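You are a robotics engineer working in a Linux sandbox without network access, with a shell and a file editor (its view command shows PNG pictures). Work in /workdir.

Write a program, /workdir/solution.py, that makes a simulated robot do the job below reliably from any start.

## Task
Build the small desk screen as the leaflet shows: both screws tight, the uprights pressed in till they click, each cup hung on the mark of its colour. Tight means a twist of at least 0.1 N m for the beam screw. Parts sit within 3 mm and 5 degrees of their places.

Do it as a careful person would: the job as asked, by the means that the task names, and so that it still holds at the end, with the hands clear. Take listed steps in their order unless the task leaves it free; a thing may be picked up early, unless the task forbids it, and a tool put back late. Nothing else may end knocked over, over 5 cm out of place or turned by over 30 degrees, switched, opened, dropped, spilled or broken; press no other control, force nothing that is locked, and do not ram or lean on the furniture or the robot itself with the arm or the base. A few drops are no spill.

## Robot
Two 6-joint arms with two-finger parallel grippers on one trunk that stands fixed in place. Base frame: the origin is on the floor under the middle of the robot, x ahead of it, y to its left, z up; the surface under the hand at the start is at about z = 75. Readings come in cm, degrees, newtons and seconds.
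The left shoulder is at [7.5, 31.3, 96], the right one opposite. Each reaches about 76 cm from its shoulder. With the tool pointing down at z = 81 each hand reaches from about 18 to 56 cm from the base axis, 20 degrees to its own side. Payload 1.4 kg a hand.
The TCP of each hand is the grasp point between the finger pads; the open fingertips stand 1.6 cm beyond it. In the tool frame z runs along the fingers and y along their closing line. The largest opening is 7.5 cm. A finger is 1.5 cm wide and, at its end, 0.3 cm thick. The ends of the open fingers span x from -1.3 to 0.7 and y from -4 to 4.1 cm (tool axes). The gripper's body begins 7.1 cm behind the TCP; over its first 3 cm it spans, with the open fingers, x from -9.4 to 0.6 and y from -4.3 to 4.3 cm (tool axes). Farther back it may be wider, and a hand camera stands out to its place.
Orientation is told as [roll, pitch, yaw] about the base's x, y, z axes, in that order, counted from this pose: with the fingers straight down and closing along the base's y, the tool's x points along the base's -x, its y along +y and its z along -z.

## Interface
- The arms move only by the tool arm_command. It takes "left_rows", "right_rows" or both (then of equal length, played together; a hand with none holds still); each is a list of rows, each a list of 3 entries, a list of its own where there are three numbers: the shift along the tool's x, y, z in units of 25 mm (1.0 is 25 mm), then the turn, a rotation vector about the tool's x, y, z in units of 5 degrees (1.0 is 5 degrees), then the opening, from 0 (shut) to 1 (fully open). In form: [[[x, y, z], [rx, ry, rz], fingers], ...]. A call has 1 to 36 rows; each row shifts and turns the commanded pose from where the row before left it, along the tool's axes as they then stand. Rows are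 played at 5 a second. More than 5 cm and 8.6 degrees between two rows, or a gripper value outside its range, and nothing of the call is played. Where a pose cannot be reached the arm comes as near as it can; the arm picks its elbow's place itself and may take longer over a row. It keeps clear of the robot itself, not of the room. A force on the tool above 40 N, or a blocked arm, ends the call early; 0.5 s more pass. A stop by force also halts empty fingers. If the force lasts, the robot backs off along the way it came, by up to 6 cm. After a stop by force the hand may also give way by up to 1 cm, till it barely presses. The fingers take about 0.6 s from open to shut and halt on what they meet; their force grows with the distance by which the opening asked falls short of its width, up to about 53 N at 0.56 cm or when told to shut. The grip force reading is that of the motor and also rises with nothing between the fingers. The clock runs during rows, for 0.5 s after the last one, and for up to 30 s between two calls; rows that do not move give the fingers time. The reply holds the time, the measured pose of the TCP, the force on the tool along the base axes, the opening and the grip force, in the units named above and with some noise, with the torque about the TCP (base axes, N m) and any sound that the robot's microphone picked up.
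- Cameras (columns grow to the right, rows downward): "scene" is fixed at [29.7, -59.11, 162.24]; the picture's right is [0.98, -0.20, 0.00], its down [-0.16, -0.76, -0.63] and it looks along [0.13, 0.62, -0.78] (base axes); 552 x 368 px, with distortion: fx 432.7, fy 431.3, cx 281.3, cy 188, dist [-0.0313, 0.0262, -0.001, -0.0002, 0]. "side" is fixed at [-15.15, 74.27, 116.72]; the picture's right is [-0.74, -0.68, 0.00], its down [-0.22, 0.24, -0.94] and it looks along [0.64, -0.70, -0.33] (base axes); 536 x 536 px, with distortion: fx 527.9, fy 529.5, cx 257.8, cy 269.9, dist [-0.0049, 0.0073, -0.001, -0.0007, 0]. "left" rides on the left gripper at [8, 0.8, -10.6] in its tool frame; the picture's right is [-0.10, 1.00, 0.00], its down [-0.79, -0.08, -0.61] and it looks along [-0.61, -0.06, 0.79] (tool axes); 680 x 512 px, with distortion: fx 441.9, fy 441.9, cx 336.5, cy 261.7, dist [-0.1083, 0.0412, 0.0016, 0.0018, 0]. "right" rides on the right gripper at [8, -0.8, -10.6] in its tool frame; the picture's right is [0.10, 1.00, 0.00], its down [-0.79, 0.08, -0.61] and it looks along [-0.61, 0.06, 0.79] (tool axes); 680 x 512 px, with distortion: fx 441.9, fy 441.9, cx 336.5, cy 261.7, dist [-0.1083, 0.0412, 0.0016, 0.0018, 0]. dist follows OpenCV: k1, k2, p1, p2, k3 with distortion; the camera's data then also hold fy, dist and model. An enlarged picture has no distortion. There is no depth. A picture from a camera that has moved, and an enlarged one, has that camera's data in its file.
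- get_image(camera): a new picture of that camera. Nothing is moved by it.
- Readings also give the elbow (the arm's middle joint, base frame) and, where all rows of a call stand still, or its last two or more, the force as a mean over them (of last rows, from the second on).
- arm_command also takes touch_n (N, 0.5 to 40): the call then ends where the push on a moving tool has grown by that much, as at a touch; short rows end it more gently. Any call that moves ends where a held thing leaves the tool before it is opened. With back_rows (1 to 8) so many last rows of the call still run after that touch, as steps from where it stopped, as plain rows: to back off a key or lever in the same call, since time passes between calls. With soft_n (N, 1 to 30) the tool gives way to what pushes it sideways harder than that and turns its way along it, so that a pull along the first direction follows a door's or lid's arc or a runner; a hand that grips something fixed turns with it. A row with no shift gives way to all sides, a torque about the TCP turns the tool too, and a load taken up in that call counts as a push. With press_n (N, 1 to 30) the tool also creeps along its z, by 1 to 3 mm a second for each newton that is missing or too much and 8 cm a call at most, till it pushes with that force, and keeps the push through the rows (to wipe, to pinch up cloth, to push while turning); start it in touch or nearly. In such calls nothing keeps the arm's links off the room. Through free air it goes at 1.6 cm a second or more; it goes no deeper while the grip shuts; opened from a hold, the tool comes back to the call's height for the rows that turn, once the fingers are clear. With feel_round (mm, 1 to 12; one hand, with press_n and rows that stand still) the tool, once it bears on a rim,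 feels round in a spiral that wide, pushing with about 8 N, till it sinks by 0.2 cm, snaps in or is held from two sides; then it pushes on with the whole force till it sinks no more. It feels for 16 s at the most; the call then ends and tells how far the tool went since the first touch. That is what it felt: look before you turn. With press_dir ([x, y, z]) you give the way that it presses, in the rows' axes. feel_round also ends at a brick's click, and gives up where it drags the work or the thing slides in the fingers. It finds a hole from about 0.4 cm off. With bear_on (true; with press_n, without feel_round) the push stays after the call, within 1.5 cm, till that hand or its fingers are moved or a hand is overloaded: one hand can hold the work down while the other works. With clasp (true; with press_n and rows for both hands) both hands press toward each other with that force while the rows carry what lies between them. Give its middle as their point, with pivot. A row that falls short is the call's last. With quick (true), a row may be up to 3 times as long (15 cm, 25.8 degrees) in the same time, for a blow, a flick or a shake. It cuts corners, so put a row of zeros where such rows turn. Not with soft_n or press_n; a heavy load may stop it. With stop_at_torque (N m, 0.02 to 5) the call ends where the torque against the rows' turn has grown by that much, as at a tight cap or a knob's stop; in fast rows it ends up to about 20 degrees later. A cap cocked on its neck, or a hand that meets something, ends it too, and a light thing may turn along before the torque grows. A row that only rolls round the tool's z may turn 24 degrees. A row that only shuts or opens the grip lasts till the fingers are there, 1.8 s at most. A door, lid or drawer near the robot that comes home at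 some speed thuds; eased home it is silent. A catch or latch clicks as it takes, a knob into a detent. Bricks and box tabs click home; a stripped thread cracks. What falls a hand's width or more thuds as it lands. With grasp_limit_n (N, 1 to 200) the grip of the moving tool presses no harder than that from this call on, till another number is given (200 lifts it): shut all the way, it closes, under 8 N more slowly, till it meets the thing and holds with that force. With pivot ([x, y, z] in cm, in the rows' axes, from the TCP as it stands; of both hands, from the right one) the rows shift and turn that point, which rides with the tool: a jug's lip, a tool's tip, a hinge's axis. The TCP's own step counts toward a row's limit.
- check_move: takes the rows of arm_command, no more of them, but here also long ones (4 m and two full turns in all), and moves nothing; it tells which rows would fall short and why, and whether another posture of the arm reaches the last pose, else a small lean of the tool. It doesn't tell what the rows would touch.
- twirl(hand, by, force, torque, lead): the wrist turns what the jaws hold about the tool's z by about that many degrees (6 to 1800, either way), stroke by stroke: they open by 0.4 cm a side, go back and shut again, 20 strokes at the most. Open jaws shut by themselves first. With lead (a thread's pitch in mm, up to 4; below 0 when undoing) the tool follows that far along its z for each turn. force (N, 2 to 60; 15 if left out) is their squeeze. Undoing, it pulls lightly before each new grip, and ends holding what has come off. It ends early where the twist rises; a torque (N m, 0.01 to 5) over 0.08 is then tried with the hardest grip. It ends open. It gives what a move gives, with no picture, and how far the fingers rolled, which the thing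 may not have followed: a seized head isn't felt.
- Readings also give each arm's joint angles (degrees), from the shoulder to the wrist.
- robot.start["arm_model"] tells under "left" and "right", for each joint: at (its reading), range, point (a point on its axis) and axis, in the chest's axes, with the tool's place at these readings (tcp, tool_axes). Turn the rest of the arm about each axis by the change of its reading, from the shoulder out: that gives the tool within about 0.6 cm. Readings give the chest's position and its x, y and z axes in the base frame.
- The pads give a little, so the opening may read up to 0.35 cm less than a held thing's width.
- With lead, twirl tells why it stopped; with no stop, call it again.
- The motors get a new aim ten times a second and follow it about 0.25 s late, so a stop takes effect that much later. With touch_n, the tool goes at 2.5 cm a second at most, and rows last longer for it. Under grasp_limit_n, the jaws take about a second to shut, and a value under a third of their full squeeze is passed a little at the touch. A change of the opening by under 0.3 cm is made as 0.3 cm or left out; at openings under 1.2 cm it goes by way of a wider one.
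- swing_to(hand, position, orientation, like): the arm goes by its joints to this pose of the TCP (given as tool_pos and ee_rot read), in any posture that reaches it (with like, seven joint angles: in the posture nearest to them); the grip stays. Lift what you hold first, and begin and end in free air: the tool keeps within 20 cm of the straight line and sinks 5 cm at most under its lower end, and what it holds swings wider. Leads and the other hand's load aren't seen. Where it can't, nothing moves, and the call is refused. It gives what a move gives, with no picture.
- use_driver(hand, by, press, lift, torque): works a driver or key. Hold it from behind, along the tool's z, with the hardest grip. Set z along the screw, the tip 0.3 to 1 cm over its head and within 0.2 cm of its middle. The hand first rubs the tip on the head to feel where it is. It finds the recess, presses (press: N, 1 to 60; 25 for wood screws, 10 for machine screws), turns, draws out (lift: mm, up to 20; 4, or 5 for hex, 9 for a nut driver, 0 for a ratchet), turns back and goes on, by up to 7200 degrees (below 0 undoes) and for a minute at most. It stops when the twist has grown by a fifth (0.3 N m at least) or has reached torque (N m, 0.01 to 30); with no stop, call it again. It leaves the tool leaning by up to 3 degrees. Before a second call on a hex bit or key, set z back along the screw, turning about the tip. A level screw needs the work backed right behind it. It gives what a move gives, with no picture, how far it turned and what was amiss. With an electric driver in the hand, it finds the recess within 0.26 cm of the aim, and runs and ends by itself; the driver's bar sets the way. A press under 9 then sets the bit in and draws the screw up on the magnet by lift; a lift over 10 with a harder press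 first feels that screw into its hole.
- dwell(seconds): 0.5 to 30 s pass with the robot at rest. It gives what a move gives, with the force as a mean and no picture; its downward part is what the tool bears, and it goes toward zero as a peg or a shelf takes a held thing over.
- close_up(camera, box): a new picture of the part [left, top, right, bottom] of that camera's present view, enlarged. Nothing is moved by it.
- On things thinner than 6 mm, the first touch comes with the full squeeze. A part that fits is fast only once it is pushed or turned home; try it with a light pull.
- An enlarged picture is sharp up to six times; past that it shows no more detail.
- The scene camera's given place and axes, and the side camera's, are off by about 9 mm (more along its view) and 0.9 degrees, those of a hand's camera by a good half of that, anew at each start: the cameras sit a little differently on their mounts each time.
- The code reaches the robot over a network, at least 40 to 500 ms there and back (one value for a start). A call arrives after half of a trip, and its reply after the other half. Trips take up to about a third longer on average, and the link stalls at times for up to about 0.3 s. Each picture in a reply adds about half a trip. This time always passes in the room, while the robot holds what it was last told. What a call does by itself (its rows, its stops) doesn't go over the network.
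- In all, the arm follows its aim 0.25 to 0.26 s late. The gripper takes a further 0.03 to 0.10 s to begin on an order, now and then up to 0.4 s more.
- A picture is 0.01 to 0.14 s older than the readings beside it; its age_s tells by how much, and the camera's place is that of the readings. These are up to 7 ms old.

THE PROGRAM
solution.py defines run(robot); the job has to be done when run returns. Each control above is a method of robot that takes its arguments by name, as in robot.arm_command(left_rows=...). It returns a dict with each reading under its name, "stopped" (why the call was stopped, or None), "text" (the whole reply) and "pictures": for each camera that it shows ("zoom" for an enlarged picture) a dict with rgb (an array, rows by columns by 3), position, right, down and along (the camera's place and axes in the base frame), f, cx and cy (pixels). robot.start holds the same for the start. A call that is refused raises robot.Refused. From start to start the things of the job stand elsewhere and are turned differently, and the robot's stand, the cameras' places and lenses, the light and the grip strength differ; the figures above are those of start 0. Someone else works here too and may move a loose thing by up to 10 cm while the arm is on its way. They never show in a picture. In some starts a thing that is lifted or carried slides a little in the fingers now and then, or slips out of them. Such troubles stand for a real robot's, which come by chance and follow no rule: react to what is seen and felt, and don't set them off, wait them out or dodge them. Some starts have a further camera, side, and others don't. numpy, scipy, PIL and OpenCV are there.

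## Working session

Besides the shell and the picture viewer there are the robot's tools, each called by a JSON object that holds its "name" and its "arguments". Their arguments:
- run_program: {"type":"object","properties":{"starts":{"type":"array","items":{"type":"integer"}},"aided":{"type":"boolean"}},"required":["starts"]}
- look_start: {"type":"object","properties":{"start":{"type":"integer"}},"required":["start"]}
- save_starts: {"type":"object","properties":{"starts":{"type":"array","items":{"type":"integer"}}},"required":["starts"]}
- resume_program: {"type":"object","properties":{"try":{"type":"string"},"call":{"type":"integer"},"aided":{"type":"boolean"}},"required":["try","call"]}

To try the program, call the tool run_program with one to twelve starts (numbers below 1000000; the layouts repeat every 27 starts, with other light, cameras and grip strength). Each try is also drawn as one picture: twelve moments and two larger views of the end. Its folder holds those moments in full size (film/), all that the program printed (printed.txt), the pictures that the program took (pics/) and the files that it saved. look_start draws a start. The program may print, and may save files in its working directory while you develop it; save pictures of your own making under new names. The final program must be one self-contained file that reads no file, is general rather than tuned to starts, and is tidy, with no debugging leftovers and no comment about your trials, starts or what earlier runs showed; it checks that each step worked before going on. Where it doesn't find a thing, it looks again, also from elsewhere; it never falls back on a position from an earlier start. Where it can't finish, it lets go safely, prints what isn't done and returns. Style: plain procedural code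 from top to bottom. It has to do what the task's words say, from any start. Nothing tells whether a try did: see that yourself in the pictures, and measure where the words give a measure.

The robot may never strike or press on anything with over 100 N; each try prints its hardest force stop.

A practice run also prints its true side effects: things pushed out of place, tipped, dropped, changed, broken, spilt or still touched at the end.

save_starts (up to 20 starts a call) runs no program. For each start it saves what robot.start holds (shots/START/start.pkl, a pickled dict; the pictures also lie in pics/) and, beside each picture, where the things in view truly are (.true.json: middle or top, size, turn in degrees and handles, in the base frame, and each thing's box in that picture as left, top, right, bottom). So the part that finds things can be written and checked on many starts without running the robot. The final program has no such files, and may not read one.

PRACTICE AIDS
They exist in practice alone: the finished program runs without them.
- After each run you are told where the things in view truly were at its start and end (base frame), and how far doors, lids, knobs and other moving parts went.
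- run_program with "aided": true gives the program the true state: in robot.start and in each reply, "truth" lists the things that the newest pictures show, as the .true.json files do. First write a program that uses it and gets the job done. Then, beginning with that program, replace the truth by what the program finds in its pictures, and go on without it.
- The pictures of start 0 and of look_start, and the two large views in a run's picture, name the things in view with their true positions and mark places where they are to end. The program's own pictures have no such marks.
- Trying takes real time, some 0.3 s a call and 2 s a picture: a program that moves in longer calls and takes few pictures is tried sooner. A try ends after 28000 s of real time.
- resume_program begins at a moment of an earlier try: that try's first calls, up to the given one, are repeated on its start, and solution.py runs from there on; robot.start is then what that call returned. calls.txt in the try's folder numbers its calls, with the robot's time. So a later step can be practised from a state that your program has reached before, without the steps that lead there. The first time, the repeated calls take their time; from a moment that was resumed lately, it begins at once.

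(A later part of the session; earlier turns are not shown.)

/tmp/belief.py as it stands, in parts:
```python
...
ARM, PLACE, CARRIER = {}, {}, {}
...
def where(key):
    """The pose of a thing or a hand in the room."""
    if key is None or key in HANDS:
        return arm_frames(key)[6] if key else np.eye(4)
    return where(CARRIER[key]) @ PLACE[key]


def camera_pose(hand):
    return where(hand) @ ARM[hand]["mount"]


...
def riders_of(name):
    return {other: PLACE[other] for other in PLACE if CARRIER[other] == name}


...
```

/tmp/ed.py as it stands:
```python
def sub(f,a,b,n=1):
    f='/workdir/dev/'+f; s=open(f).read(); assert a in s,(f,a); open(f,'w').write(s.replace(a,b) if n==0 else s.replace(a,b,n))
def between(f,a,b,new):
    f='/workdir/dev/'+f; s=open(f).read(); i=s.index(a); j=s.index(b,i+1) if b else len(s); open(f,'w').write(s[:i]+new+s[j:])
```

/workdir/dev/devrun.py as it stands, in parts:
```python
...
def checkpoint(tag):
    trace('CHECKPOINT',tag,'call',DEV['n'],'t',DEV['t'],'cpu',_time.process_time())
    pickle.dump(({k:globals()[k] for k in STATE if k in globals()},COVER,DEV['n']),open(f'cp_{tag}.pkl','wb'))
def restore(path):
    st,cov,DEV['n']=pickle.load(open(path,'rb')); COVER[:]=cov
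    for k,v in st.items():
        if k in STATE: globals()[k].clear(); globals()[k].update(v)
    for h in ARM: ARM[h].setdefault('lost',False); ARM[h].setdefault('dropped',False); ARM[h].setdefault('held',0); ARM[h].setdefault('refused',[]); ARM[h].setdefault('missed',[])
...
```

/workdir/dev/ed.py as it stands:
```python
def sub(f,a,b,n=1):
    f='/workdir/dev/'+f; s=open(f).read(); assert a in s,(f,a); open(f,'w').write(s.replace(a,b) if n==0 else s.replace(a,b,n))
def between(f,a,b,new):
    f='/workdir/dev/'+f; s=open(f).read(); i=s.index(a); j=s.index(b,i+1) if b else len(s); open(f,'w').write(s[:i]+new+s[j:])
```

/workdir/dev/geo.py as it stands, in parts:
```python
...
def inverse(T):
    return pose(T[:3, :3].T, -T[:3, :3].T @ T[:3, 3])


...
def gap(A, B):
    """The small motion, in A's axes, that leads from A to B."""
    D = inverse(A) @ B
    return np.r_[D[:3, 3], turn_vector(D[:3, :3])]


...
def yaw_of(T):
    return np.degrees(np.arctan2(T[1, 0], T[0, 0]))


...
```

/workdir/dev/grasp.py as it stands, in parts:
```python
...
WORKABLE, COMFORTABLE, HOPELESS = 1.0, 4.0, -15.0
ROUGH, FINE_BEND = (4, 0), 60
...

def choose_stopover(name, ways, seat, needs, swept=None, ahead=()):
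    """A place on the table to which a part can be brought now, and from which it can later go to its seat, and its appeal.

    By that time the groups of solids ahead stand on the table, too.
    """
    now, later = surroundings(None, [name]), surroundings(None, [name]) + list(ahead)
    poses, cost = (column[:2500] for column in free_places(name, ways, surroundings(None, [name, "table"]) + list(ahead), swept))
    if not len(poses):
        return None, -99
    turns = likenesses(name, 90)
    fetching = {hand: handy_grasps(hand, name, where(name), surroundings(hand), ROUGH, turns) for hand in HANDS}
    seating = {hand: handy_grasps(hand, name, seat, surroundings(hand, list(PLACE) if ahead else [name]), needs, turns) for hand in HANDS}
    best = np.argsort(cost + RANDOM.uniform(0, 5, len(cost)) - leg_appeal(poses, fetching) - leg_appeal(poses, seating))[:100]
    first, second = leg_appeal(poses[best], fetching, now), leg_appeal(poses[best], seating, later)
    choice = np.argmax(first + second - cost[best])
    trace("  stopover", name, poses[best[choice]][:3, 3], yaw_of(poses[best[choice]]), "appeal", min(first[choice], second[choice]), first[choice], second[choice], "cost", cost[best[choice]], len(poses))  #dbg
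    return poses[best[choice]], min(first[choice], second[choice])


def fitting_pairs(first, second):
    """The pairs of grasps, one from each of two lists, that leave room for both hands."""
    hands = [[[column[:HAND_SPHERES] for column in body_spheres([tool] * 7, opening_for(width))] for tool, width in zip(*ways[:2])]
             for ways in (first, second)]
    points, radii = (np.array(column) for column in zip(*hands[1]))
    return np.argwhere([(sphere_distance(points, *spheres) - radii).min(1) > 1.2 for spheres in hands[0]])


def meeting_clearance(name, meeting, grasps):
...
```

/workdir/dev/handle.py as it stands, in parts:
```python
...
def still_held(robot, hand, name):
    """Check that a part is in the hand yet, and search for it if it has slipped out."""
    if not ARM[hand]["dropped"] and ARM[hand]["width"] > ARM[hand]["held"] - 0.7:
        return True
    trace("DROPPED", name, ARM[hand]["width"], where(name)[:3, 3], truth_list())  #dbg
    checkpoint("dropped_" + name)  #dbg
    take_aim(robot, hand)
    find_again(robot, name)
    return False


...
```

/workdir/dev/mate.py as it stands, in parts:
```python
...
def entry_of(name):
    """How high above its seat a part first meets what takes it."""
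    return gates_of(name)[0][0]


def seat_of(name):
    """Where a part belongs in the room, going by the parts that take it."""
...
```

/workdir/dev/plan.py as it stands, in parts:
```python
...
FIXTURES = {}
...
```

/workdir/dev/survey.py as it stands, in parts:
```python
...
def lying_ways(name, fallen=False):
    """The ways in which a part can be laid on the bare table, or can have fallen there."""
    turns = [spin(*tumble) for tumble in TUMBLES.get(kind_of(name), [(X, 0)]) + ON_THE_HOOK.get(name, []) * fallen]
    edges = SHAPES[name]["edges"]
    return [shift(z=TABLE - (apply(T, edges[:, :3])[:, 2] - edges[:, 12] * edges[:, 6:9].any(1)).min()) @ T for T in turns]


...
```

```bash
cd /workdir/dev; cat offl.py; grep -n -B2 -A28 "^def fetch" mate.py; grep -h "stopover .* slat" ../runs/058_*/trace.txt ../runs/054_*/trace.txt | cut -c1-120; nproc
```

```text
from devrun import *
import json,glob,mont
np.set_printoptions(precision=2,suppress=True,linewidth=190)
def picmap(run):
    calls=[int(l.split()[0]) for l in open(f'/workdir/runs/{run}/calls.txt') if 'get_image' in l or 'close_up' in l]
    fs=sorted((f for f in glob.glob(f'/workdir/runs/{run}/pics/*.json') if '/000_' not in f and 'true' not in f),key=lambda f:int(f.split('/')[-1].split('_')[0]))
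    return dict(zip(calls[::-1],fs[::-1]))
def pic(run,n):
    f=picmap(run)[n]; p=json.load(open(f)); p['rgb']=cv2.imread(f[:-4]+'png')[...,::-1]; return p
def lastpics(run,call,k=4): return sorted(n for n in picmap(run) if n<=call)[-k:]
def cp(run,tag): restore(f'/workdir/runs/{run}/cp_{tag}.pkl'); return DEV['n']
def draw(view,items):
    im=view['smooth']; im=(255*(np.clip(im/np.percentile(im,99.5),0,1))**0.7).astype(np.uint8)[...,::-1].copy()
    for o,T,sol in items:
        e=visible_edges(view,o,T,sol,spacing=7)
        if len(e['local'])==0: continue
        at,n,_,_=edge_pixels(view,e,T); off,there,_=find_edges(view,at,n,3)
        for p,q,o_,ok in zip(at,n,off,there):
            cv2.circle(im,(int(p[0]*8),int(p[1]*8)),7,(0,255,0) if ok else (0,0,255),-1,cv2.LINE_AA,3)
            if ok: r=p+q*o_*10; cv2.line(im,(int(p[0]*8),int(p[1]*8)),(int(r[0]*8),int(r[1]*8)),(0,255,255),1,cv2.LINE_AA,3)
    return im
146-
147-
148:def fetch(robot, name):
149-    """Take a part in a way that suits its seat, by way of another place if that makes it easier; tells whether it is in a hand."""
150-    seat, rise = seat_of(name) @ shift(z=SCREW_START * (name in SCREWS)), entry_of(name) + 2
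151-    needs = rise, FINE_BEND
152-    direct = best_grasp(name, seat @ likenesses(name), needs)["appeal"]
153-    if direct < COMFORTABLE and name not in SCREWS + UPRIGHTS:
154-        place, worth = choose_stopover(name, lying_ways(name), seat, needs)
155-        if worth > max(HOPELESS, direct + 2) and not move_part(robot, name, place):
156-            return False
157-    grasp = pick_up(robot, name, seat, needs, max(4, rise - seat_miss(name)[2]) if CARRIER[name] == "foot" else 4)
158-    if grasp:
159-        relabel(name, inverse(grasp["goal"]) @ seat)
160-    elif name in PLACE and has_fallen(name) and direct < HOPELESS:
161-        place, worth = choose_stopover(name, lying_ways(name), where(name), ROUGH)
162-        if worth > HOPELESS:
163-            move_part(robot, name, place)
164-    return bool(grasp)
165-
166-
167-def present(robot, hand, name):
168-    """Hold a part a little above its seat; tells which cameras see it there."""
169-    staging = shift(0, -2, entry_of(name) + 1.4) if name in CUPS else shift(z=entry_of(name) + 2)
170-    if not carry(robot, hand, name, seat_of(name) @ staging):
171-        return []
172-    eyes = [hand] + [OTHER[hand]] * post_watcher(robot, hand, name)
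173-    if not watch(robot, name, eyes)["seat"]:
174-        relocate(robot, "foot")
175-        return []
176-    sunk = entry_of(name) + 0.6 - tip_misses(name)[:, 2].min()
  stopover brown slat [24.99 38.82 75.00] -91.53 appeal -35.00 8.00 -35.00 cost 0.46 1021
  stopover brown slat [23.68 45.26 75.00] -90.76 appeal -35.00 8.00 -35.00 cost 0.65 1025
  stopover brown slat [24.86 38.63 75.00] -89.02 appeal -35.00 8.00 -35.00 cost 0.46 1015
  stopover brown slat [24.64 41.18 75.00] -89.01 appeal -35.00 8.00 -35.00 cost 0.52 1015
  stopover brown slat [29.88 21.15 75.00] -75.94 appeal 2.82 7.33 2.82 cost 3.15 1001
  stopover beige slat [34.04 7.98 75.00] 43.83 appeal 5.25 8.00 5.25 cost 3.67 1041
  stopover teal slat [35.86 10.03 75.00] -133.71 appeal 6.00 7.33 6.00 cost 3.62 1075
  stopover brown slat [46.58 -8.60 75.00] -136.38 appeal 3.67 3.67 6.33 cost 1.32 678
  stopover beige slat [42.55 15.95 75.00] 34.81 appeal 4.67 7.00 4.67 cost 2.99 721
  stopover brown slat [26.14 16.70 75.00] -80.31 appeal 4.33 8.00 4.33 cost 2.68 987
  stopover brown slat [25.18 15.03 75.00] -83.81 appeal 4.33 8.00 4.33 cost 1.47 913
  stopover beige slat [35.92 10.79 75.00] -131.83 appeal 6.33 7.67 6.33 cost 3.45 1003
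  stopover beige slat [36.11 11.48 75.00] 34.83 appeal 6.33 7.67 6.33 cost 3.66 1043
  stopover brown slat [36.83 11.66 75.00] -141.78 appeal 5.68 8.00 5.68 cost 2.17 1797
  stopover beige slat [33.39 9.58 75.00] -133.46 appeal 5.92 8.00 5.92 cost 2.41 1807
  stopover teal slat [49.73 -0.51 75.00] 39.47 appeal 6.00 7.33 6.00 cost 2.83 1807
  stopover brown slat [25.85 14.31 75.00] -90.25 appeal 4.33 8.00 4.33 cost 3.38 901
  stopover beige slat [35.29 7.25 75.00] -136.36 appeal 6.05 8.00 6.05 cost 3.26 948
  stopover teal slat [26.49 17.48 75.00] -81.41 appeal 5.67 8.00 5.67 cost 2.13 973
  stopover brown slat [25.09 15.58 75.00] -83.08 appeal 0.63 8.00 0.63 cost 3.52 1020
  stopover brown slat [54.21 6.25 75.00] 46.32 appeal 4.33 7.20 4.33 cost 2.99 861
  stopover beige slat [26.61 16.98 75.00] -88.08 appeal 0.74 8.00 0.74 cost 3.35 954
  stopover beige slat [54.01 5.00 75.00] -133.85 appeal 4.67 6.22 4.67 cost 3.09 953
  stopover teal slat [27.15 17.60 75.00] -87.41 appeal 5.00 8.00 5.00 cost 3.20 1058
  stopover brown slat [43.03 -7.73 75.00] 51.74 appeal 4.67 8.00 4.67 cost 1.31 1396
  stopover beige slat [50.50 2.07 75.00] 53.05 appeal 4.67 8.00 4.67 cost 1.15 1457
  stopover teal slat [51.03 2.69 75.00] 54.40 appeal 6.00 7.99 6.00 cost 1.49 1435
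  stopover brown slat [28.73 22.83 75.00] -89.52 appeal 4.35 8.00 4.35 cost 2.81 1335
  stopover beige slat [28.89 22.72 75.00] -88.60 appeal 5.70 8.00 5.70 cost 2.90 1248
  stopover teal slat [26.63 15.00 75.00] -94.79 appeal 5.67 8.00 5.67 cost 2.03 1413
  stopover brown slat [49.69 2.49 75.00] 42.69 appeal 4.67 7.00 4.67 cost 3.86 945
  stopover beige slat [36.65 11.57 75.00] -135.92 appeal 4.67 8.00 4.67 cost 3.10 940
  stopover teal slat [52.95 4.69 75.00] 45.93 appeal 5.95 5.95 6.00 cost 2.50 1073
  stopover brown slat [49.59 -6.76 75.00] -136.86 appeal -0.09 -0.09 6.33 cost 1.40 1027
  stopover beige slat [40.20 -12.91 75.00] 18.19 appeal 3.03 3.03 6.33 cost 4.49 1067
  stopover teal slat [26.81 20.03 75.00] 109.46 appeal 6.21 8.00 6.21 cost 4.01 1217
  stopover brown slat [49.22 -9.19 75.00] -141.46 appeal 2.67 2.67 6.29 cost 1.35 1382
  stopover beige slat [43.60 -6.86 75.00] 37.14 appeal 6.33 7.39 6.33 cost 3.53 1333
  stopover teal slat [41.54 -9.38 75.00] -142.69 appeal 0.56 0.56 6.33 cost 3.73 1419
  stopover brown slat [41.19 -7.69 75.00] 48.36 appeal 4.67 7.43 4.67 cost 3.60 786
  stopover beige slat [43.03 -5.09 75.00] 45.40 appeal 4.67 7.90 4.67 cost 3.57 845
  stopover teal slat [28.46 21.67 75.00] -69.37 appeal 5.67 8.00 5.67 cost 3.39 930
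  stopover brown slat [49.82 2.56 75.00] 43.93 appeal 5.00 8.00 5.00 cost 3.61 950
  stopover beige slat [32.90 9.45 75.00] -135.20 appeal 5.76 8.00 5.76 cost 2.74 991
  stopover teal slat [26.15 17.63 75.00] -82.08 appeal 5.67 8.00 5.67 cost 3.36 1048
  stopover brown slat [25.92 22.74 75.00] 91.20 appeal 6.33 8.00 6.33 cost 0.59 1482
  stopover beige slat [25.74 23.42 75.00] -82.66 appeal 6.33 8.00 6.33 cost 0.57 1488
  stopover teal slat [25.56 23.87 75.00] -82.88 appeal 6.33 8.00 6.33 cost 0.36 1542
  stopover brown slat [47.93 -1.09 75.00] 40.19 appeal 4.67 7.67 4.67 cost 3.22 979
  stopover beige slat [34.77 9.56 75.00] -136.99 appeal 4.67 8.00 4.67 cost 2.78 935
  stopover teal slat [40.51 -6.69 75.00] 40.42 appeal 6.00 8.00 6.00 cost 3.95 1051
  stopover brown slat [46.95 -4.11 75.00] 38.58 appeal 5.00 6.16 5.00 cost 1.24 846
  stopover beige slat [50.45 -0.67 75.00] -140.72 appeal 5.59 6.72 5.59 cost 2.11 906
  stopover teal slat [45.16 -4.12 75.00] 42.40 appeal 6.00 7.16 6.00 cost 2.15 950
  stopover brown slat [50.06 -1.48 75.00] 39.09 appeal 4.67 7.33 4.67 cost 2.64 1061
  stopover beige slat [48.56 -1.89 75.00] 38.87 appeal 4.67 8.00 4.67 cost 1.85 981
  stopover teal slat [49.71 -1.31 75.00] 41.85 appeal 6.00 7.33 6.00 cost 1.70 1064
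  stopover brown slat [49.99 -5.08 75.00] 49.99 appeal 2.67 2.67 4.67 cost 1.23 1040
  stopover beige slat [34.12 7.61 75.00] -138.94 appeal 4.67 8.00 4.67 cost 3.89 1053
  stopover teal slat [25.93 16.97 75.00] 94.96 appeal 5.67 8.00 5.67 cost 3.33 1191
  stopover brown slat [35.60 -12.16 75.00] 42.08 appeal 5.66 8.00 5.66 cost 2.43 1126
  stopover beige slat [42.90 -6.22 75.00] 36.90 appeal 5.71 7.96 5.71 cost 2.33 1178
  stopover teal slat [46.14 -2.71 75.00] 40.78 appeal 6.00 8.00 6.00 cost 2.65 1167
  stopover brown slat [49.39 0.92 75.00] 50.05 appeal 4.67 8.00 4.67 cost 3.53 1030
  stopover beige slat [43.62 -5.81 75.00] 39.21 appeal 4.67 8.00 4.67 cost 4.02 1040
  stopover teal slat [33.98 9.99 75.00] 45.97 appeal 6.00 7.67 6.00 cost 3.27 1013
  stopover brown slat [28.83 24.96 75.00] -86.25 appeal 4.67 8.00 4.67 cost 2.81 1259
  stopover beige slat [28.84 24.03 75.00] -89.45 appeal 4.67 8.00 4.67 cost 2.93 1275
  stopover teal slat [27.53 22.78 75.00] -76.42 appeal 5.67 8.00 5.67 cost 1.80 1356
  stopover brown slat [47.97 -2.20 75.00] 39.33 appeal 5.64 6.67 5.64 cost 3.15 1126
  stopover beige slat [49.26 -0.96 75.00] 37.68 appeal 5.96 7.00 5.96 cost 3.68 1149
  stopover teal slat [50.12 -0.70 75.00] 35.60 appeal 6.00 7.00 6.00 cost 3.83 1202
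  stopover brown slat [37.49 -12.08 75.00] 23.53 appeal 5.70 6.80 5.70 cost 4.41 1325
  stopover beige slat [39.74 13.77 75.00] 39.60 appeal 5.61 7.67 5.61 cost 2.93 1258
  stopover teal slat [26.47 17.00 75.00] -93.89 appeal 5.00 8.00 5.00 cost 1.67 1388
  stopover brown slat [46.45 -2.60 75.00] 35.37 appeal 4.67 6.33 4.67 cost 4.04 909
  stopover beige slat [31.91 12.07 75.00] 49.57 appeal 4.67 8.00 4.67 cost 4.10 1000
  stopover teal slat [48.94 -1.13 75.00] 38.45 appeal 6.00 6.35 6.00 cost 2.16 1008
2
```

```bash
cd /workdir/dev; cat > t77.py <<'E'
from offl import *
import sys,time
cv2.setNumThreads(1)
def one(a):
    d,tag,name,N=a; restore(f'{d}/cp_done_{tag}.pkl')
    seat,rise=seat_of(name),entry_of(name)+2; out=[]; t=time.process_time()
    for k in range(N):
        p,w=choose_stopover(name,lying_ways(name),seat,(rise,FINE_BEND)); out.append('%5.1f'%w)
    return d[-9:],name,' '.join(out),'%.1f s'%((time.process_time()-t)/N)
if __name__=='__main__':
    from multiprocessing import Pool
    jobs=[(d,tag,name,int(sys.argv[2])) for d in sorted(glob.glob('/workdir/runs/'+sys.argv[1])) for tag,name in (('upright 2','brown slat'),('brown slat','beige slat'),('beige slat','teal slat'))[:int(sys.argv[3])]]
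    for r in Pool(2).imap(one,jobs): print(*r,flush=True)
E
timeout 560 python3 t77.py '058_*' 5 1
python3 - <<'E'
from offl import *
restore('/workdir/runs/058_start1092/cp_done_upright 2.pkl')
for n in riders_of(None): print(n,where(n)[:3,3],yaw_of(where(n)))
print(FIXTURES.keys() if isinstance(FIXTURES,dict) else FIXTURES)
E
```

```text
start1092 brown slat -35.0  -2.5   2.1   1.2 -35.0 0.7 s
start1093 brown slat   3.7   3.7   3.7   3.7   3.7 0.7 s
start1094 brown slat   4.3   4.3   4.6   4.0   4.3 0.8 s
start1097 brown slat   5.7   5.7   5.7   5.7   5.7 1.1 s
start1098 brown slat   2.3   2.9   2.3   2.3   2.3 0.8 s
start1100 brown slat   1.2  -2.2   4.3   2.0   1.3 0.8 s
start1102 brown slat   4.7   4.7   4.7   4.7   4.7 0.9 s
start1104 brown slat   3.0   4.1   5.0   4.3   3.9 1.0 s
start1117 brown slat   4.7   4.7   4.5   4.5   4.7 0.7 s
start1122 brown slat  -0.1   6.3  -0.1  -0.1   3.5 0.7 s
start1123 brown slat   6.3   6.3   6.3   2.7   2.7 1.0 s
start1133 brown slat   4.7   4.7   4.7   4.7   4.7 0.7 s
foot [39.87  0.89 75.  ] -132.6783091562209
pen [25.05 12.51 75.  ] 156.41442419941723
rail [ 38.37 -37.04  75.04] 143.2681766324367
clip [ 52.85 -21.54  74.99] -89.7209042347211
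note [ 53.72 -34.32  74.99] -97.97583148747577
teal slat [32.64 30.53 75.6 ] 96.32219805439729
beige slat [40.21 31.37 75.6 ] -83.70252219569761
brown slat [36.43 30.95 75.6 ] -83.69683573704354
block [49.69 33.55 74.99] -89.01839924078973
dict_keys(['rest'])
```

```bash
cd /workdir/dev; cat ../runs/05[78]_*/trace.txt | grep "  ends" | awk '{c=$5;s=$6;al=$8;bc=$9;bs=$10;m=$11; if ((al>1.8||al<-1.8) && m>250 && bs>s-0.02) print}' ; cat ../runs/05[78]_*/trace.txt | grep -c "  ends"; cat t76.py; sed -n 150,235p find.py
```

```text
  ends left teal slat 170 0.56 best -2.03 374 0.72 5494.07 4.09
  ends left brown slat 410 0.62 best 2.62 402 0.66 2157.23 21.78
  ends left beige slat 544 0.56 best 2.17 489 0.56 1916.68 1.56
  ends left beige slat 273 0.62 best 2.29 278 0.63 3387.26 5.93
  ends left teal slat 498 0.50 best 4.50 395 0.65 1615.21 5.13
  ends left teal slat 498 0.65 best 4.42 398 0.73 2177.29 3.49
  ends left teal slat 388 0.70 best 2.36 468 0.73 4414.38 11.73
  ends left brown slat 192 0.85 best -1.83 201 0.85 543.75 1.62
  ends left beige slat 58 0.86 best 8.53 6 1.00 578.10 0.04
  ends left brown slat 264 0.67 best -2.11 286 0.72 3833.71 10.38
  ends left beige slat 91 0.72 best -8.20 126 0.89 324.18 5.00
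  ends left beige slat 143 0.54 best -8.26 113 0.90 280.49 8.02
  ends left beige slat 150 0.83 best -8.30 214 0.95 415.64 9.55
  ends left beige slat 164 0.63 best -8.27 124 0.97 535.13 21.19
  ends left teal slat 437 0.56 best -2.19 477 0.60 5526.18 2.50
  ends left brown slat 458 0.66 best -1.96 507 0.68 5515.40 13.54
  ends left beige slat 495 0.55 best -2.17 531 0.56 4932.22 10.90
  ends left brown slat 450 0.66 best -1.96 515 0.72 6288.33 6.53
  ends left teal slat 395 0.75 best -2.16 470 0.74 6118.76 5.94
  ends left brown slat 228 0.85 best -1.94 291 0.85 2772.47 7.49
  ends left teal slat 397 0.65 best -2.13 472 0.71 5888.64 0.59
  ends left brown slat 268 0.82 best -2.07 377 0.81 5303.74 14.37
  ends left beige slat 228 0.55 best 2.45 249 0.64 2068.21 8.07
  ends left teal slat 171 0.52 best -1.99 269 0.57 3618.40 8.59
  ends left brown slat 425 0.80 best -1.86 485 0.79 7262.77 28.57
  ends left teal slat 407 0.62 best -2.08 509 0.79 5969.02 5.89
  ends left brown slat 339 0.45 best 2.24 338 0.58 809.52 0.36
  ends left brown slat 420 0.45 best 5.15 343 0.46 644.43 2.00
  ends left teal slat 442 0.64 best -2.15 509 0.70 6207.37 14.13
  ends left beige slat 463 0.65 best -2.27 493 0.64 4471.26 12.74
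  ends left brown slat 463 0.70 best -2.12 467 0.75 4325.06 7.68
  ends left beige slat 141 0.52 best -8.48 144 0.55 666.22 1.48
  ends left brown slat 90 0.41 best -10.96 41 0.81 502.38 4.95
  ends left brown slat 153 0.50 best 8.70 86 0.69 514.90 19.06
382
from t70 import *
import copy,time
cv2.setNumThreads(1)
class W:
    def write(s,x):
        if ('beige' in x and 'follow' in x) or 'ends' in x or 'SLID' in x: print('     ',x.rstrip()[:150])
    def flush(s): pass
start(); replay(FILES)
snap=copy.deepcopy((ARM,PLACE,CARRIER)),COVER.copy()
def back():
    for d,s in zip((ARM,PLACE,CARRIER),copy.deepcopy(snap[0])): d.clear(); d.update(s)
    COVER[:]=snap[1]
true=where('beige slat'); true=true@spin(Z,180*(true[1,0]>0))
for f in ['013_left','022_left','030_left','034_left','038_left','046_left','050_left']:
    o=[]
    for err in (0,-9,-6,-3,2.2,4,6.5,9):
        back(); PLACE['beige slat']=true@shift(err)
        hand,view=go(f); TRACE[:]=[]
        for n in riders_of(None):
            if n!='beige slat': follow(hand,[view],n,0.65)
        t=time.time(); sh=follow(hand,[view],'beige slat',0.65)
        o.append('%4.1f>%4.1f (%.2f %.1fs)'%(err,gap(true,where('beige slat'))[0],sh,time.time()-t))
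    print(f,*o)
    move = gap(expected, T)
    return softened({"rates": rates, "matrix": matrix, "vector": vector + matrix @ move, "pose": T,
                     "share": share, "count": count, "surprise": move @ np.linalg.solve(cover, move)}, floor)


def is_end_on(hand, name):
    """A hand's camera sees the slat in that hand end on, and can't tell its height or its tilt."""
    return name in SLATS and CARRIER[name] == hand


def fit_thing(hand, views, name, widening=0, along=0):
    """Fit a thing, as one piece with the parts that ride on it, near its place or that far along its length."""
    riders, expected = riders_of(name), inverse(camera_pose(hand)) @ where(name) @ shift(along)
    floor = FIT_FLOOR * (6 if riders else 1) + END_ON_DOUBT * is_end_on(hand, name)
    return fit_outline(views, group_shape(name, riders), expected, camera_rates(hand, name), solids_in_view(hand, [name, *riders]), widening, floor)


def colour_fit(hand, view, matches, name, T):
    """For a thing at T (in the camera's axes): how well its worst patch has its colour, and whether all are in plain sight."""
    solids, worst, plain = solids_in_view(hand, [name]), 1.0, True
    for colour, spots, _ in SHAPES[name]["patches"]:
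        points = apply(T, spots)
        shown = in_picture(view, points, 8) & ~hidden(points, solids)
        plain &= shown.mean() > 0.7 and unit(points.mean(0)) @ camera_pose(hand)[2, :3] < -0.5
        if shown.mean() > 0.3:
            worst = min(worst, quarter_lookup(matches[colour], project(view, points[shown])).mean())
    return worst, plain


def find_ends(hand, views, name, fit):
    """A slat's long edges fit anywhere along its line: move the belief to where an end fits too, if that is clearly better."""
    trials = [fit_thing(hand, views, name, LENGTHWISE_DOUBT, along) for along in LENGTHWISE_STEPS]
    best = max(trials, key=lambda trial: trial["share"] * (trial["matrix"][0, 0] > 500))
    along = gap(inverse(camera_pose(hand)) @ where(name), best["pose"])[0]
    trace("  ends", hand, name, fit["count"], fit["share"], "best", along, best["count"], best["share"], best["matrix"][0, 0], best["surprise"])  #dbg
    if best["share"] < max(0.85, fit["share"] + 0.1) or best["matrix"][0, 0] < 500 or abs(along) < 1.8:
        return fit
    trace("  SLID", hand, name, along)  #dbg
    relabel(name, shift(along))
    COVER[SLOT[name], SLOT[name]] += LENGTHWISE_DOUBT
    return fit_thing(hand, views, name)


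def follow(hand, views, name, least=0.5, may_slip=False):
    """Correct the filter by what the pictures show of a thing; tells the share of its outline that was there.

    Where it may have slipped, in the fingers or on the table, a clearly better fit farther off is taken.
    """
    fit = fit_thing(hand, views, name)
    loose = CARRIER[name] in (None, *HANDS) and not is_end_on(hand, name)
    if loose and name in SLATS and fit["count"] > 40 and fit["share"] < 0.88:
        fit = find_ends(hand, views, name, fit)
    if loose and may_slip and fit["count"] >= 12 and (fit["share"] < 0.75 or fit["surprise"] > 25):
        slip = grip_slip(name, 0.6, 5) if CARRIER[name] else flat_slip(name, 0.8, 4)
        wide = max((fit_thing(hand, views, name, size * slip) for size in (0.1, 1)), key=lambda trial: trial["share"])
        if wide["count"] >= 20 and wide["share"] > max(0.67, 0.12 + fit["share"] * (fit["surprise"] < 40)):
            trace("  SLIPPED", hand, name, fit["share"], fit["surprise"], wide["share"], gap(inverse(camera_pose(hand)) @ where(name), wide["pose"]))  #dbg
            COVER[SLOT[name], SLOT[name]] += slip
            loosen_arms(0.12)
            fit = wide
    good = fit["count"] >= 12 and fit["share"] >= least and fit["surprise"] < 40
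    trace("   follow", hand, name, fit["count"], fit["share"], fit["surprise"], gap(inverse(camera_pose(hand)) @ where(name), fit["pose"]), "" if good else "REJECT") if fit["count"] else 0  #dbg
    if good:
        learn(fit["rates"], fit["matrix"], fit["vector"])
    if fit["count"] > 40:
        BORNE_OUT[name] = fit["share"] * (fit["surprise"] < 40)
    return fit["share"] if good else 0.0


def follow_fingers(hand, view):
    """The fingers in a hand's own picture tell how its camera sits on the mount."""
    expected, rates = inverse(ARM[hand]["mount"]), np.zeros((6, len(COVER)))
    rates[:, SLOT[hand, "mount"]] = -carry_over(ARM[hand]["mount"])
    fit = fit_outline([view], finger_outline(hand, ARM[hand]["width"]), expected, rates, [])
    trace("   fingers", hand, fit["count"], fit["share"], fit["surprise"], gap(camera_mount(hand), inverse(fit["pose"])))  #dbg
    if fit["share"] > 0.5:
        fit = softened(fit, 25 * FIT_FLOOR)
        learn(rates, fit["matrix"], fit["vector"])


def believe_lying(name, place, may_lean):
    """Believe in a thing at about this place; one that has fallen may lean on another."""
    believe(name, None, place, np.zeros(6))
    loosen_flat(name, 2.5, 5)
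    if may_lean:
        size = np.ptp(SHAPES[name]["edges"][:, :3], axis=0)
```

```bash
cd /workdir/dev; python3 - <<'E'
import ed
ed.sub('find.py','''    best = max(trials, key=lambda trial: trial["share"] * (trial["matrix"][0, 0] > 500))
    along = gap(inverse(camera_pose(hand)) @ where(name), best["pose"])[0]
''','''    trials = [trial for trial in trials if trial["count"] > max(40, 0.6 * fit["count"]) and trial["matrix"][0, 0] > 500]
    best = max(trials, key=lambda trial: trial["share"], default=fit)
    along = gap(inverse(camera_pose(hand)) @ where(name), best["pose"])[0]
''')
ed.sub('find.py','''    if best["share"] < max(0.85, fit["share"] + 0.1) or best["matrix"][0, 0] < 500 or abs(along) < 1.8:''',
'''    if best["share"] < max(0.85, fit["share"] + 0.1) or abs(along) < (3 if CARRIER[name] else 1.8):''')
ed.sub('grasp.py','def choose_stopover(name, ways, seat, needs, swept=None, ahead=()):','def draw_stopover(name, ways, seat, needs, swept=None, ahead=()):')
ed.sub('grasp.py','''    return poses[best[choice]], min(first[choice], second[choice])

''','''    return poses[best[choice]], min(first[choice], second[choice])


def choose_stopover(*wishes):
    """Draw stopovers till one is nearly comfortable, six at the most, and give the best."""
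    drawn = [draw_stopover(*wishes)]
    while len(drawn) < 6 and drawn[-1][1] < COMFORTABLE - 2:
        drawn.append(draw_stopover(*wishes))
    return max(drawn, key=lambda stopover: stopover[1])

''')
E
timeout 250 python3 t76.py; timeout 300 python3 t77.py '058_start1[01][09]*' 5 1
```

```text
013_left  0.0>-0.0 (0.92 0.0s) -9.0>-9.0 (0.00 0.0s) -6.0>-6.0 (0.00 0.0s) -3.0>-3.0 (0.00 0.0s)  2.2> 2.2 (0.00 0.3s)  4.0> 4.0 (0.00 0.3s)  6.5> 6.5 (0.00 0.3s)  9.0> 9.0 (0.00 0.3s)
022_left  0.0> 0.1 (0.96 0.0s) -9.0>-8.9 (0.90 0.0s) -6.0>-5.9 (0.85 0.5s) -3.0>-2.9 (0.85 0.5s)  2.2> 2.3 (0.86 0.5s)  4.0> 4.1 (0.87 0.5s)  6.5> 6.6 (0.76 0.5s)  9.0> 9.1 (0.65 0.5s)
030_left  0.0> 0.0 (1.00 0.0s) -9.0> 0.0 (1.00 0.5s) -6.0> 0.0 (1.00 0.5s) -3.0> 0.0 (1.00 0.5s)  2.2>-0.0 (1.00 0.5s)  4.0> 4.0 (0.91 0.0s)  6.5>-0.0 (1.00 0.5s)  9.0>-0.0 (1.00 0.5s)
034_left  0.0>-0.0 (0.98 0.0s) -9.0> 0.0 (0.98 0.7s) -6.0> 0.0 (0.98 0.7s) -3.0> 0.0 (0.98 0.7s)  2.2>-0.0 (0.98 0.6s)  4.0>-0.0 (0.98 0.6s)  6.5>-0.0 (0.98 0.5s)  9.0>-0.0 (0.98 0.5s)
038_left  0.0> 0.0 (0.97 0.0s) -9.0> 0.0 (0.97 0.8s) -6.0> 0.0 (0.97 0.8s) -3.0> 0.0 (0.97 0.7s)  2.2> 0.0 (0.97 0.7s)  4.0> 0.0 (0.97 0.7s)  6.5> 0.0 (0.97 0.7s)  9.0> 9.0 (0.88 0.0s)
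046_left  0.0> 0.0 (0.97 0.0s) -9.0> 0.0 (0.97 0.7s) -6.0> 0.0 (0.97 0.7s) -3.0> 0.0 (0.97 0.7s)  2.2> 0.0 (0.97 0.7s)  4.0> 0.0 (0.97 0.8s)  6.5> 0.0 (0.97 0.7s)  9.0> 0.0 (0.97 0.7s)
050_left  0.0> 0.0 (0.99 0.0s) -9.0>-9.0 (0.00 0.5s) -6.0> 0.0 (0.99 0.5s) -3.0> 0.0 (0.99 0.5s)  2.2> 0.0 (0.99 0.4s)  4.0> 0.0 (0.99 0.4s)  6.5> 6.5 (0.00 0.0s)  9.0> 9.0 (0.00 0.0s)
start1092 brown slat   2.1   1.2   1.9   3.7   4.6 2.9 s
start1093 brown slat   3.7   3.7   3.7   3.7   3.7 0.7 s
start1094 brown slat   4.3   6.3   6.3   4.6   4.3 0.8 s
start1097 brown slat   5.7   5.7   5.7   5.7   5.7 1.0 s
start1098 brown slat   2.3   2.3   2.2   2.3   4.6 0.7 s
start1100 brown slat   4.3   3.4   2.7   4.7   4.7 1.2 s
start1102 brown slat   4.7   4.7   4.7   4.7   4.7 0.9 s
start1104 brown slat   3.3   3.1   5.0   3.1   5.0 0.8 s
```

```bash
cd /workdir/dev; for s in 1093 1094 1100 1102 1117 1133; do f=../runs/058_start$s/trace.txt; grep -n -E "^PUT .* False" $f | cut -d: -f1 | while read n; do echo "== $s line $n"; sed -n "$((n-9)),$((n))p" $f | cut -c1-190; done; done; grep -c DROPPED ../runs/058*/trace.txt
```

```text
== 1093 line 2340
  watch right brown slat (0.94 0.94 0.00 0.95) [0.13 0.15 11.67 0.15 -7.18 0.08] sd [0.14 0.09 0.13 0.58 1.01 0.32]
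   follow left foot 959 0.82 0.39 [-0.03 -0.00 0.02 -0.01 0.04 0.08] 
   follow left upright 1 412 0.85 0.04 [0.00 0.00 0.00 0.00 -0.00 -0.01] 
   follow left upright 2 377 0.76 0.19 [-0.00 0.01 0.00 0.01 0.00 0.00] 
  ends left brown slat 495 0.75 best -6.84 430 0.52 572.45 0.27
   follow left brown slat 495 0.75 2.43 [-0.02 -0.04 -0.00 0.14 -0.37 -0.25] 
  SHOW 1303 left 3 t 2467.90
  watch left brown slat (0.82 0.85 0.76 0.75) [0.13 0.10 11.65 0.28 -7.53 -0.19] sd [0.03 0.06 0.05 0.36 0.17 0.20]
ENTER brown slat 0 13.50 [0.27 0.16 9.48 -0.02 0.04 13.81] [0.13 0.10 11.65 0.28 -7.53 -0.19]
PUT brown slat False ((brown slat [0.65 0.36 0.10] 0.27 7))
== 1094 line 2209
  track left 11 miss [-0.09 -0.03 0.08 -0.33 -0.02 0.04]
   follow left teal slat 131 0.88 0.56 [0.01 -0.01 -0.01 0.07 0.05 -0.06] 
   follow left beige slat 101 0.92 0.60 [0.02 -0.00 0.00 -0.02 0.01 0.07] 
   follow left foot 114 0.76 0.13 [0.01 0.01 0.01 0.01 0.00 -0.02] 
   follow left brown slat 149 0.93 0.58 [0.19 -0.15 0.00 0.47 -0.01 -0.21] 
  SHOW 1181 left 1 t 2135.30
  is there brown slat 0.93
  grasp left brown slat appeal -134.93 -11.68 -47.97 at [-6.00 0.00 3.19] lean 30.00 1.20 elbow (75.82 41.10)
  grasp right brown slat appeal -34.37 3.35 0.81 at [0.00 0.00 3.19] lean 30.00 1.20 elbow (103.69 72.91)
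PUT brown slat False ((brown slat [0.48 -0.09 0.00] 0.45 0))
== 1094 line 2519
  travel left [66.68 -9.28 128.86 66.16 -42.22 99.52] corners 2
  track left 18 miss [-0.06 -0.19 -0.25 0.15 0.64 -0.10]
   follow left teal slat 114 1.00 0.88 [0.04 -0.06 -0.02 -0.08 -0.04 -0.02] 
   follow left block 89 0.95 0.03 [0.01 -0.00 -0.00 -0.01 -0.01 0.00] 
   follow left foot 70 0.95 0.16 [0.01 -0.01 -0.01 0.01 0.01 -0.00] 
  ends left beige slat 229 0.56 best -8.17 196 0.89 202.64 8.86
   follow left beige slat 229 0.56 1.01 [-0.13 -0.05 0.01 -1.12 0.00 -0.01] 
  SHOW 1323 left 1 t 2379.20
  is there beige slat 0.56
PUT beige slat False ((beige slat [-0.37 8.26 0.00] 0.60 0))
== 1100 line 2117
   follow left teal slat 136 0.93 1.19 [-0.01 -0.01 -0.01 0.09 0.09 -0.08] 
   follow left beige slat 77 0.92 0.15 [0.01 -0.00 -0.01 0.01 -0.01 -0.02] 
   follow left foot 135 0.93 0.29 [-0.02 -0.01 -0.01 0.02 0.03 -0.02] 
  ends left brown slat 144 0.87 best -10.00 107 0.66 0.00 0.30
   follow left brown slat 144 0.87 0.22 [-0.00 -0.13 -0.00 0.41 0.00 0.12] 
  SHOW 1151 left 1 t 2119.00
  is there brown slat 0.87
  grasp left brown slat appeal -92.42 -2.86 -26.71 at [-6.00 0.00 3.19] lean 30.00 1.20 elbow (82.36 51.81)
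  grasp right brown slat appeal -39.03 -0.85 8.00 at [-2.00 0.00 3.16] lean 35.00 1.20 elbow (97.75 67.24)
PUT brown slat False ((brown slat [0.36 -0.08 -0.00] -0.05 0))
== 1100 line 2416
  track left 10 miss [0.11 -0.52 -0.06 0.71 0.01 -0.25] beige slat [0.00 -0.15 -0.09 0.12 0.11 0.00]
  track left 11 miss [0.16 0.12 -0.20 -0.14 -0.08 -0.12]
   follow left teal slat 121 0.95 1.16 [-0.00 -0.04 -0.01 0.07 0.05 -0.06] 
   follow left foot 155 0.95 0.27 [-0.02 0.00 0.02 0.05 -0.00 0.04] 
   follow left beige slat 144 0.95 0.12 [-0.00 -0.10 0.00 0.16 -0.00 -0.12] 
  SHOW 1298 left 1 t 2419.10
  is there beige slat 0.95
  grasp left beige slat appeal -93.15 -13.69 -27.08 at [-6.00 0.00 3.19] lean 30.00 1.20 elbow (77.57 51.45)
  grasp right beige slat appeal -41.49 -2.08 8.00 at [-2.00 0.00 3.16] lean 35.00 1.20 elbow (92.57 67.32)
PUT beige slat False ((beige slat [0.44 0.01 0.00] -0.13 0))
== 1102 line 2941
  watch right teal slat (0.76 0.56 0.00 0.78) [0.30 -0.11 2.89 -0.86 -6.43 -0.08] sd [0.08 0.03 0.06 0.40 0.97 0.24]
   follow left foot 1300 0.81 0.32 [-0.01 0.01 0.01 0.05 0.01 -0.00] 
   follow left upright 1 472 0.92 0.73 [0.01 -0.01 -0.02 0.01 -0.01 0.02] 
   follow left upright 2 378 0.77 0.14 [-0.00 -0.01 -0.00 0.01 0.01 -0.01] 
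  ends left teal slat 494 0.60 best 0.48 499 0.64 2916.53 12.34
   follow left teal slat 494 0.60 0.64 [0.00 0.02 0.02 0.23 -0.07 0.03] 
  SHOW 1591 left 3 t 2730.60
  watch left teal slat (0.81 0.92 0.77 0.60) [0.30 -0.10 2.91 -0.63 -6.50 -0.03] sd [0.03 0.03 0.02 0.30 0.11 0.17]
ENTER teal slat 1 4.70 [0.41 -0.10 1.04 0.20 -0.10 4.78] [0.30 -0.10 2.91 -0.63 -6.50 -0.03]
PUT teal slat False ((teal slat [-0.66 -0.36 0.25] -0.31 7))
== 1102 line 3338
   discover pen [39.45 53.87] 151.29 0.00 163 share 0.55 colour 0.34 True 11.88 merit 0.47
  SHOW 1776 left 1 t 3021.80
  viewpoint left [40.30 55.33 80.00] 30 [44.88 52.11 101.41] 2.10 1.00
  way 8 0 3 0.00
  travel left [12.45 42.26 83.13 45.25 42.51 -75.66] corners 3
  track left 18 miss [-0.08 -0.23 -0.20 0.08 0.39 0.04]
   follow left pen 251 0.91 3.40 [0.14 -0.01 -0.03 -0.01 -0.06 -0.04] 
  SHOW 1779 left 1 t 3030.80
FOUND pen True [41.27 54.46 74.94] 0.24 ((foot [-0.65 -0.37 -0.05] -0.41 0) (beam [-0.55 -0.34 -0.04] -0.36 0) (rail [-0.51 -0.29 -0.02] -0.50 0) (clip [-0.78 -0.33 -0.01] -0.82 0) (note [-0
PUT pen False ((pen [-0.12 -0.24 -0.06] -0.76 0))
== 1117 line 1151
  travel left [-20.26 55.74 73.94 61.50 56.22 -73.69] corners 2
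  track left 8 miss [-0.12 -0.92 0.16 -0.01 0.39 -0.29]
   follow left beam 106 0.90 4.58 [0.01 0.11 -0.08 0.10 -0.21 -0.15] 
   follow left beige slat 36 0.78 0.08 [-0.00 -0.01 -0.00 -0.01 0.01 -0.01] 
   follow left block 382 0.88 2.53 [0.02 0.03 0.01 -0.09 0.01 0.06] 
   follow left pen 166 0.86 1.20 [0.01 -0.00 -0.02 0.07 -0.00 0.01] 
   follow left spacer 2 77 0.85 0.31 [0.03 -0.02 0.03 -0.31 -0.25 0.07] 
  SHOW 443 left 1 t 962.70
FOUND spacer 2 True [60.86 39.60 74.97] 1.06 ((foot [0.69 -0.38 0.02] 0.25 0) (beam [0.55 -0.23 -0.00] -0.15 0) (rail [0.66 -0.25 0.04] -0.25 0) (clip [0.58 -0.32 -0.00] 0.35 0) (note [0.66 
PUT spacer 2 False ((spacer 2 [0.65 -0.23 -0.03] 0.00 0))
== 1133 line 2652
  watch right beige slat (0.94 0.93 0.00 0.92) [-0.06 0.01 9.58 -0.94 1.61 0.31] sd [0.08 0.04 0.07 0.42 0.97 0.28]
   follow left foot 1040 0.92 0.11 [-0.01 0.00 0.00 0.02 0.02 0.03] 
   follow left upright 1 426 0.93 0.04 [-0.00 -0.00 -0.00 0.00 -0.00 -0.01] 
   follow left upright 2 440 0.92 0.05 [0.00 -0.00 0.00 -0.00 -0.01 -0.01] 
  ends left beige slat 585 0.64 best -0.31 587 0.67 6463.41 15.67
   follow left beige slat 585 0.64 1.81 [-0.04 0.02 -0.02 -0.08 1.09 -0.04] 
  SHOW 1448 left 3 t 2292.80
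  watch left beige slat (0.92 0.93 0.92 0.64) [-0.09 0.03 9.56 -1.02 2.71 0.27] sd [0.03 0.03 0.02 0.31 0.11 0.20]
ENTER beige slat 5 10.20 [-0.07 -0.04 10.34 -0.11 0.10 8.78] [-0.09 0.03 9.56 -1.02 2.71 0.27]
PUT beige slat False ((beige slat [-0.47 0.02 0.16] 0.72 2))
../runs/058_start1092/trace.txt:0
../runs/058_start1093/trace.txt:0
../runs/058_start1094/trace.txt:0
../runs/058_start1097/trace.txt:0
../runs/058_start1098/trace.txt:0
../runs/058_start1100/trace.txt:0
../runs/058_start1102/trace.txt:0
../runs/058_start1104/trace.txt:0
../runs/058_start1117/trace.txt:1
../runs/058_start1122/trace.txt:0
../runs/058_start1123/trace.txt:0
../runs/058_start1133/trace.txt:0
```

```bash
cd /workdir/dev; python3 - <<'E'
import ed
ed.sub('handle.py','''    checkpoint("dropped_" + name)  #dbg
''','''    checkpoint("dropped_" + name)  #dbg
    print(f"Slipped out of the {hand} hand: {name}. Searching for it.")
''')
E
cat screw.py; grep -h -E "TIGHT|twist|TWIST" ../runs/058_start*/trace.txt | cut -c1-140 | tail -60
```

```text
from mate import *
# ---------------------------------------------------------------- turning a screw with the fingers
# The tool leans so that its fingertips are right under the wrist, which can then roll it round the screw by itself.

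TIGHT, WRIST_DRAG = 0.13, 0.05
LONG_STROKE, SHORT_STROKE = np.array([84, 28, -28, -84]), np.array([84, 66, 48, 30])
RUNNING_TWISTS = []
HEAD_GRASP = grasp_pose((0, 0, 0), 0, 11) @ shift(-0.25, 0, -1.65)


def wrist_stroke(hand, read, rolls):
    """Readings that follow on from read, with the wrist at each of the rolls and the fingertips in their place."""
    pivot, reads = inverse(HEAD_GRASP), []
    goal = (arm_frames(hand, read)[6] @ pivot)[:3, 3]
    for roll in rolls:
        read = np.r_[read[:5], roll]
        for _ in range(4):
            frames = arm_frames(hand, read)
            point = (frames[6] @ pivot)[:3, 3]
            read[3:5] += np.linalg.solve(joint_rates(frames, shift(*point))[:2, 3:5], (goal - point)[:2])
        reads.append(read)
    return np.array(reads)


def stroke_start(hand, name, height, roll):
    """The tool's pose at which a stroke begins, with the fingertips this high above the beam."""
    head = seat_of(name)[:3, 3] + (height + 0.22) * Z
    out = head - BASE[hand]
    middle = reading_for(hand, flat_pose(*head[:2], np.degrees(np.arctan2(out[1], out[0])), head[2]) @ HEAD_GRASP)[0]
    return arm_frames(hand, wrist_stroke(hand, middle, [roll])[0])[6]


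def roll_to(robot, hand, roll, push=0 * Z):
    read = ARM[hand]["read"]
    return track(robot, hand, wrist_stroke(hand, read, np.linspace(read[5], roll, 3 + int(abs(roll - read[5]) / 8))[1:]), push)


def loosen_beam(name):
    """Allow for the beam's having tilted and swung about this screw."""
    spread = carry_over(inverse(SEATS["beam"]) @ SEATS[name]) * [0.05, 0.05, 0.1, 0.5, 2.5, 3.5]
    COVER[SLOT["beam"], SLOT["beam"]] += spread @ spread.T


def beam_is_raised():
    return tip_misses("beam")[:, 2].max() > 0.4


def watch_head(robot, hand, name):
    """Look how far a screw still stands out of the beam, and whether the first one has jolted the beam."""
    loosen(name, [0, 0, 0.05, 0, 0, 0])
    if look(robot, hand, ["foot", "beam", name], small_spot(name))["beam"] < 0.7 and name == SCREWS[0]:
        loosen_beam(name)
        look(robot, hand, ["beam", "foot", name], small_spot(name))
        trace("BEAM DOUBT", seat_miss("beam"), tip_misses("beam"))  #dbg


def square_beam(robot, name, sweep):
    """Guide the beam from side to side between loose fingers, so that an end that rides on its stud drops over it."""
    grasp = best_grasp("beam", seat_of("beam")[None], ROUGH)
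    hand = grasp["hand"]
    if grasp["appeal"] > HOPELESS and reach_for(robot, "beam", grasp):
        for aside, spare in ((0, 1.5), (0, 0.3), (sweep, 0.3), (-sweep, 0.3), (0, 0.3), (0, 1.5)):
            set_grip(robot, hand, grasp["width"] + spare)
            glide(robot, hand, seat_of("beam") @ shift(0, aside, 0.5) @ grasp["tool"], 0.1)
        draw_back(robot, hand)
        after_contact(hand)
        loosen_flat("foot", sweep / 4, sweep)
        look(robot, hand, ["foot"])
        loosen_beam(name)
        look(robot, hand, ["beam", "foot"])
        trace("SQUARED", seat_miss("beam"), tip_misses("beam"))  #dbg
        go_home(robot, hand)


def pinch_head(robot, hand, name, roll):
    """Set the fingertips on the beam beside a screw's head, with the wrist at this roll, and shut them."""
    roll_to(robot, hand, roll)
    take_aim(robot, hand)
    watch_head(robot, hand, name)
    goal = stroke_start(hand, name, 0.08, roll)
    tip = inverse(goal) @ shift(*(goal @ inverse(HEAD_GRASP))[:3, 3])
    settle(robot, hand, goal @ tip, tip, [0.1, 0.1, 0.1, 3, 3, 10], 6)
    play(robot, hand, [rest_aim(hand, ARM[hand]["read"]) + SHOULDER * (FRICTION + 0.6)] * 2)
    set_grip(robot, hand, 0)


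def turn_head(robot, hand, name, rolls):
    """Pinch the head and turn it from the first of the rolls to the last; gives the twist that is felt at each of the others."""
    pinch_head(robot, hand, name, rolls[0])
    twists = []
    for roll in rolls[1:]:
        if 0.75 < ARM[hand]["width"] < 1.2 and not ARM[hand]["lost"]:
            reply = roll_to(robot, hand, roll, -3.5 * Z)
            lever = (where(hand) - seat_of(name))[:3, 3] / 100
            twists.append(reply[hand + "_ft_torque"][2] + np.cross(lever, reply[hand + "_ft_force"])[2])
    PLACE[name] = PLACE[name] @ shift(z=-np.clip((rolls[0] - ARM[hand]["read"][5]) / 3600, 0, max(seat_miss(name)[2], 0)))
    trace("STROKE", "h", seat_miss(name)[2], screws_truth(), "w", ARM[hand]["width"], np.array(twists), "head", apply(inverse(where(hand)), seat_of(name)[:3, 3]))  #dbg
    relax(robot, hand)
    set_grip(robot, hand, 2.6)
    take_aim(robot, hand)
    after_contact(hand)
    return np.array(twists)


def tighten(robot, hand, name):
    """Turn a screw down till its head is on the beam and, in three strokes, resists with more than the twist asked for.

    Where the fingers slip off the low head, they next take it from another side.
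    """
    for sweep in (0.5, 0.8, 1.1):
        if beam_is_raised():
            square_beam(robot, name, sweep)
    ARM[hand]["grip"] = 2.6
    if not travel_to(robot, hand, stroke_start(hand, name, 2.5, LONG_STROKE[0])):
        return False
    watch_head(robot, hand, name)
    glide(robot, hand, stroke_start(hand, name, 0.4, LONG_STROKE[0]), 0.4)
    near, firm, empty = False, 0, 0
    for _ in range(28):
        twists = turn_head(robot, hand, name, SHORT_STROKE - 28 * empty if near else LONG_STROKE)
        empty += not len(twists)
        if seat_miss(name)[2] > 0.2:
            RUNNING_TWISTS.extend(twists)
        elif len(twists) > 1:
            excess = twists.max() - np.median(RUNNING_TWISTS + [WRIST_DRAG])
            firm, near = firm + (excess > TIGHT), excess > 0.6 * TIGHT
        if firm == 3 or empty == 5 or beam_is_raised():
            break
    glide(robot, hand, shift(z=3) @ where(hand), 0.6)
    return firm > 0 and not beam_is_raised()
```

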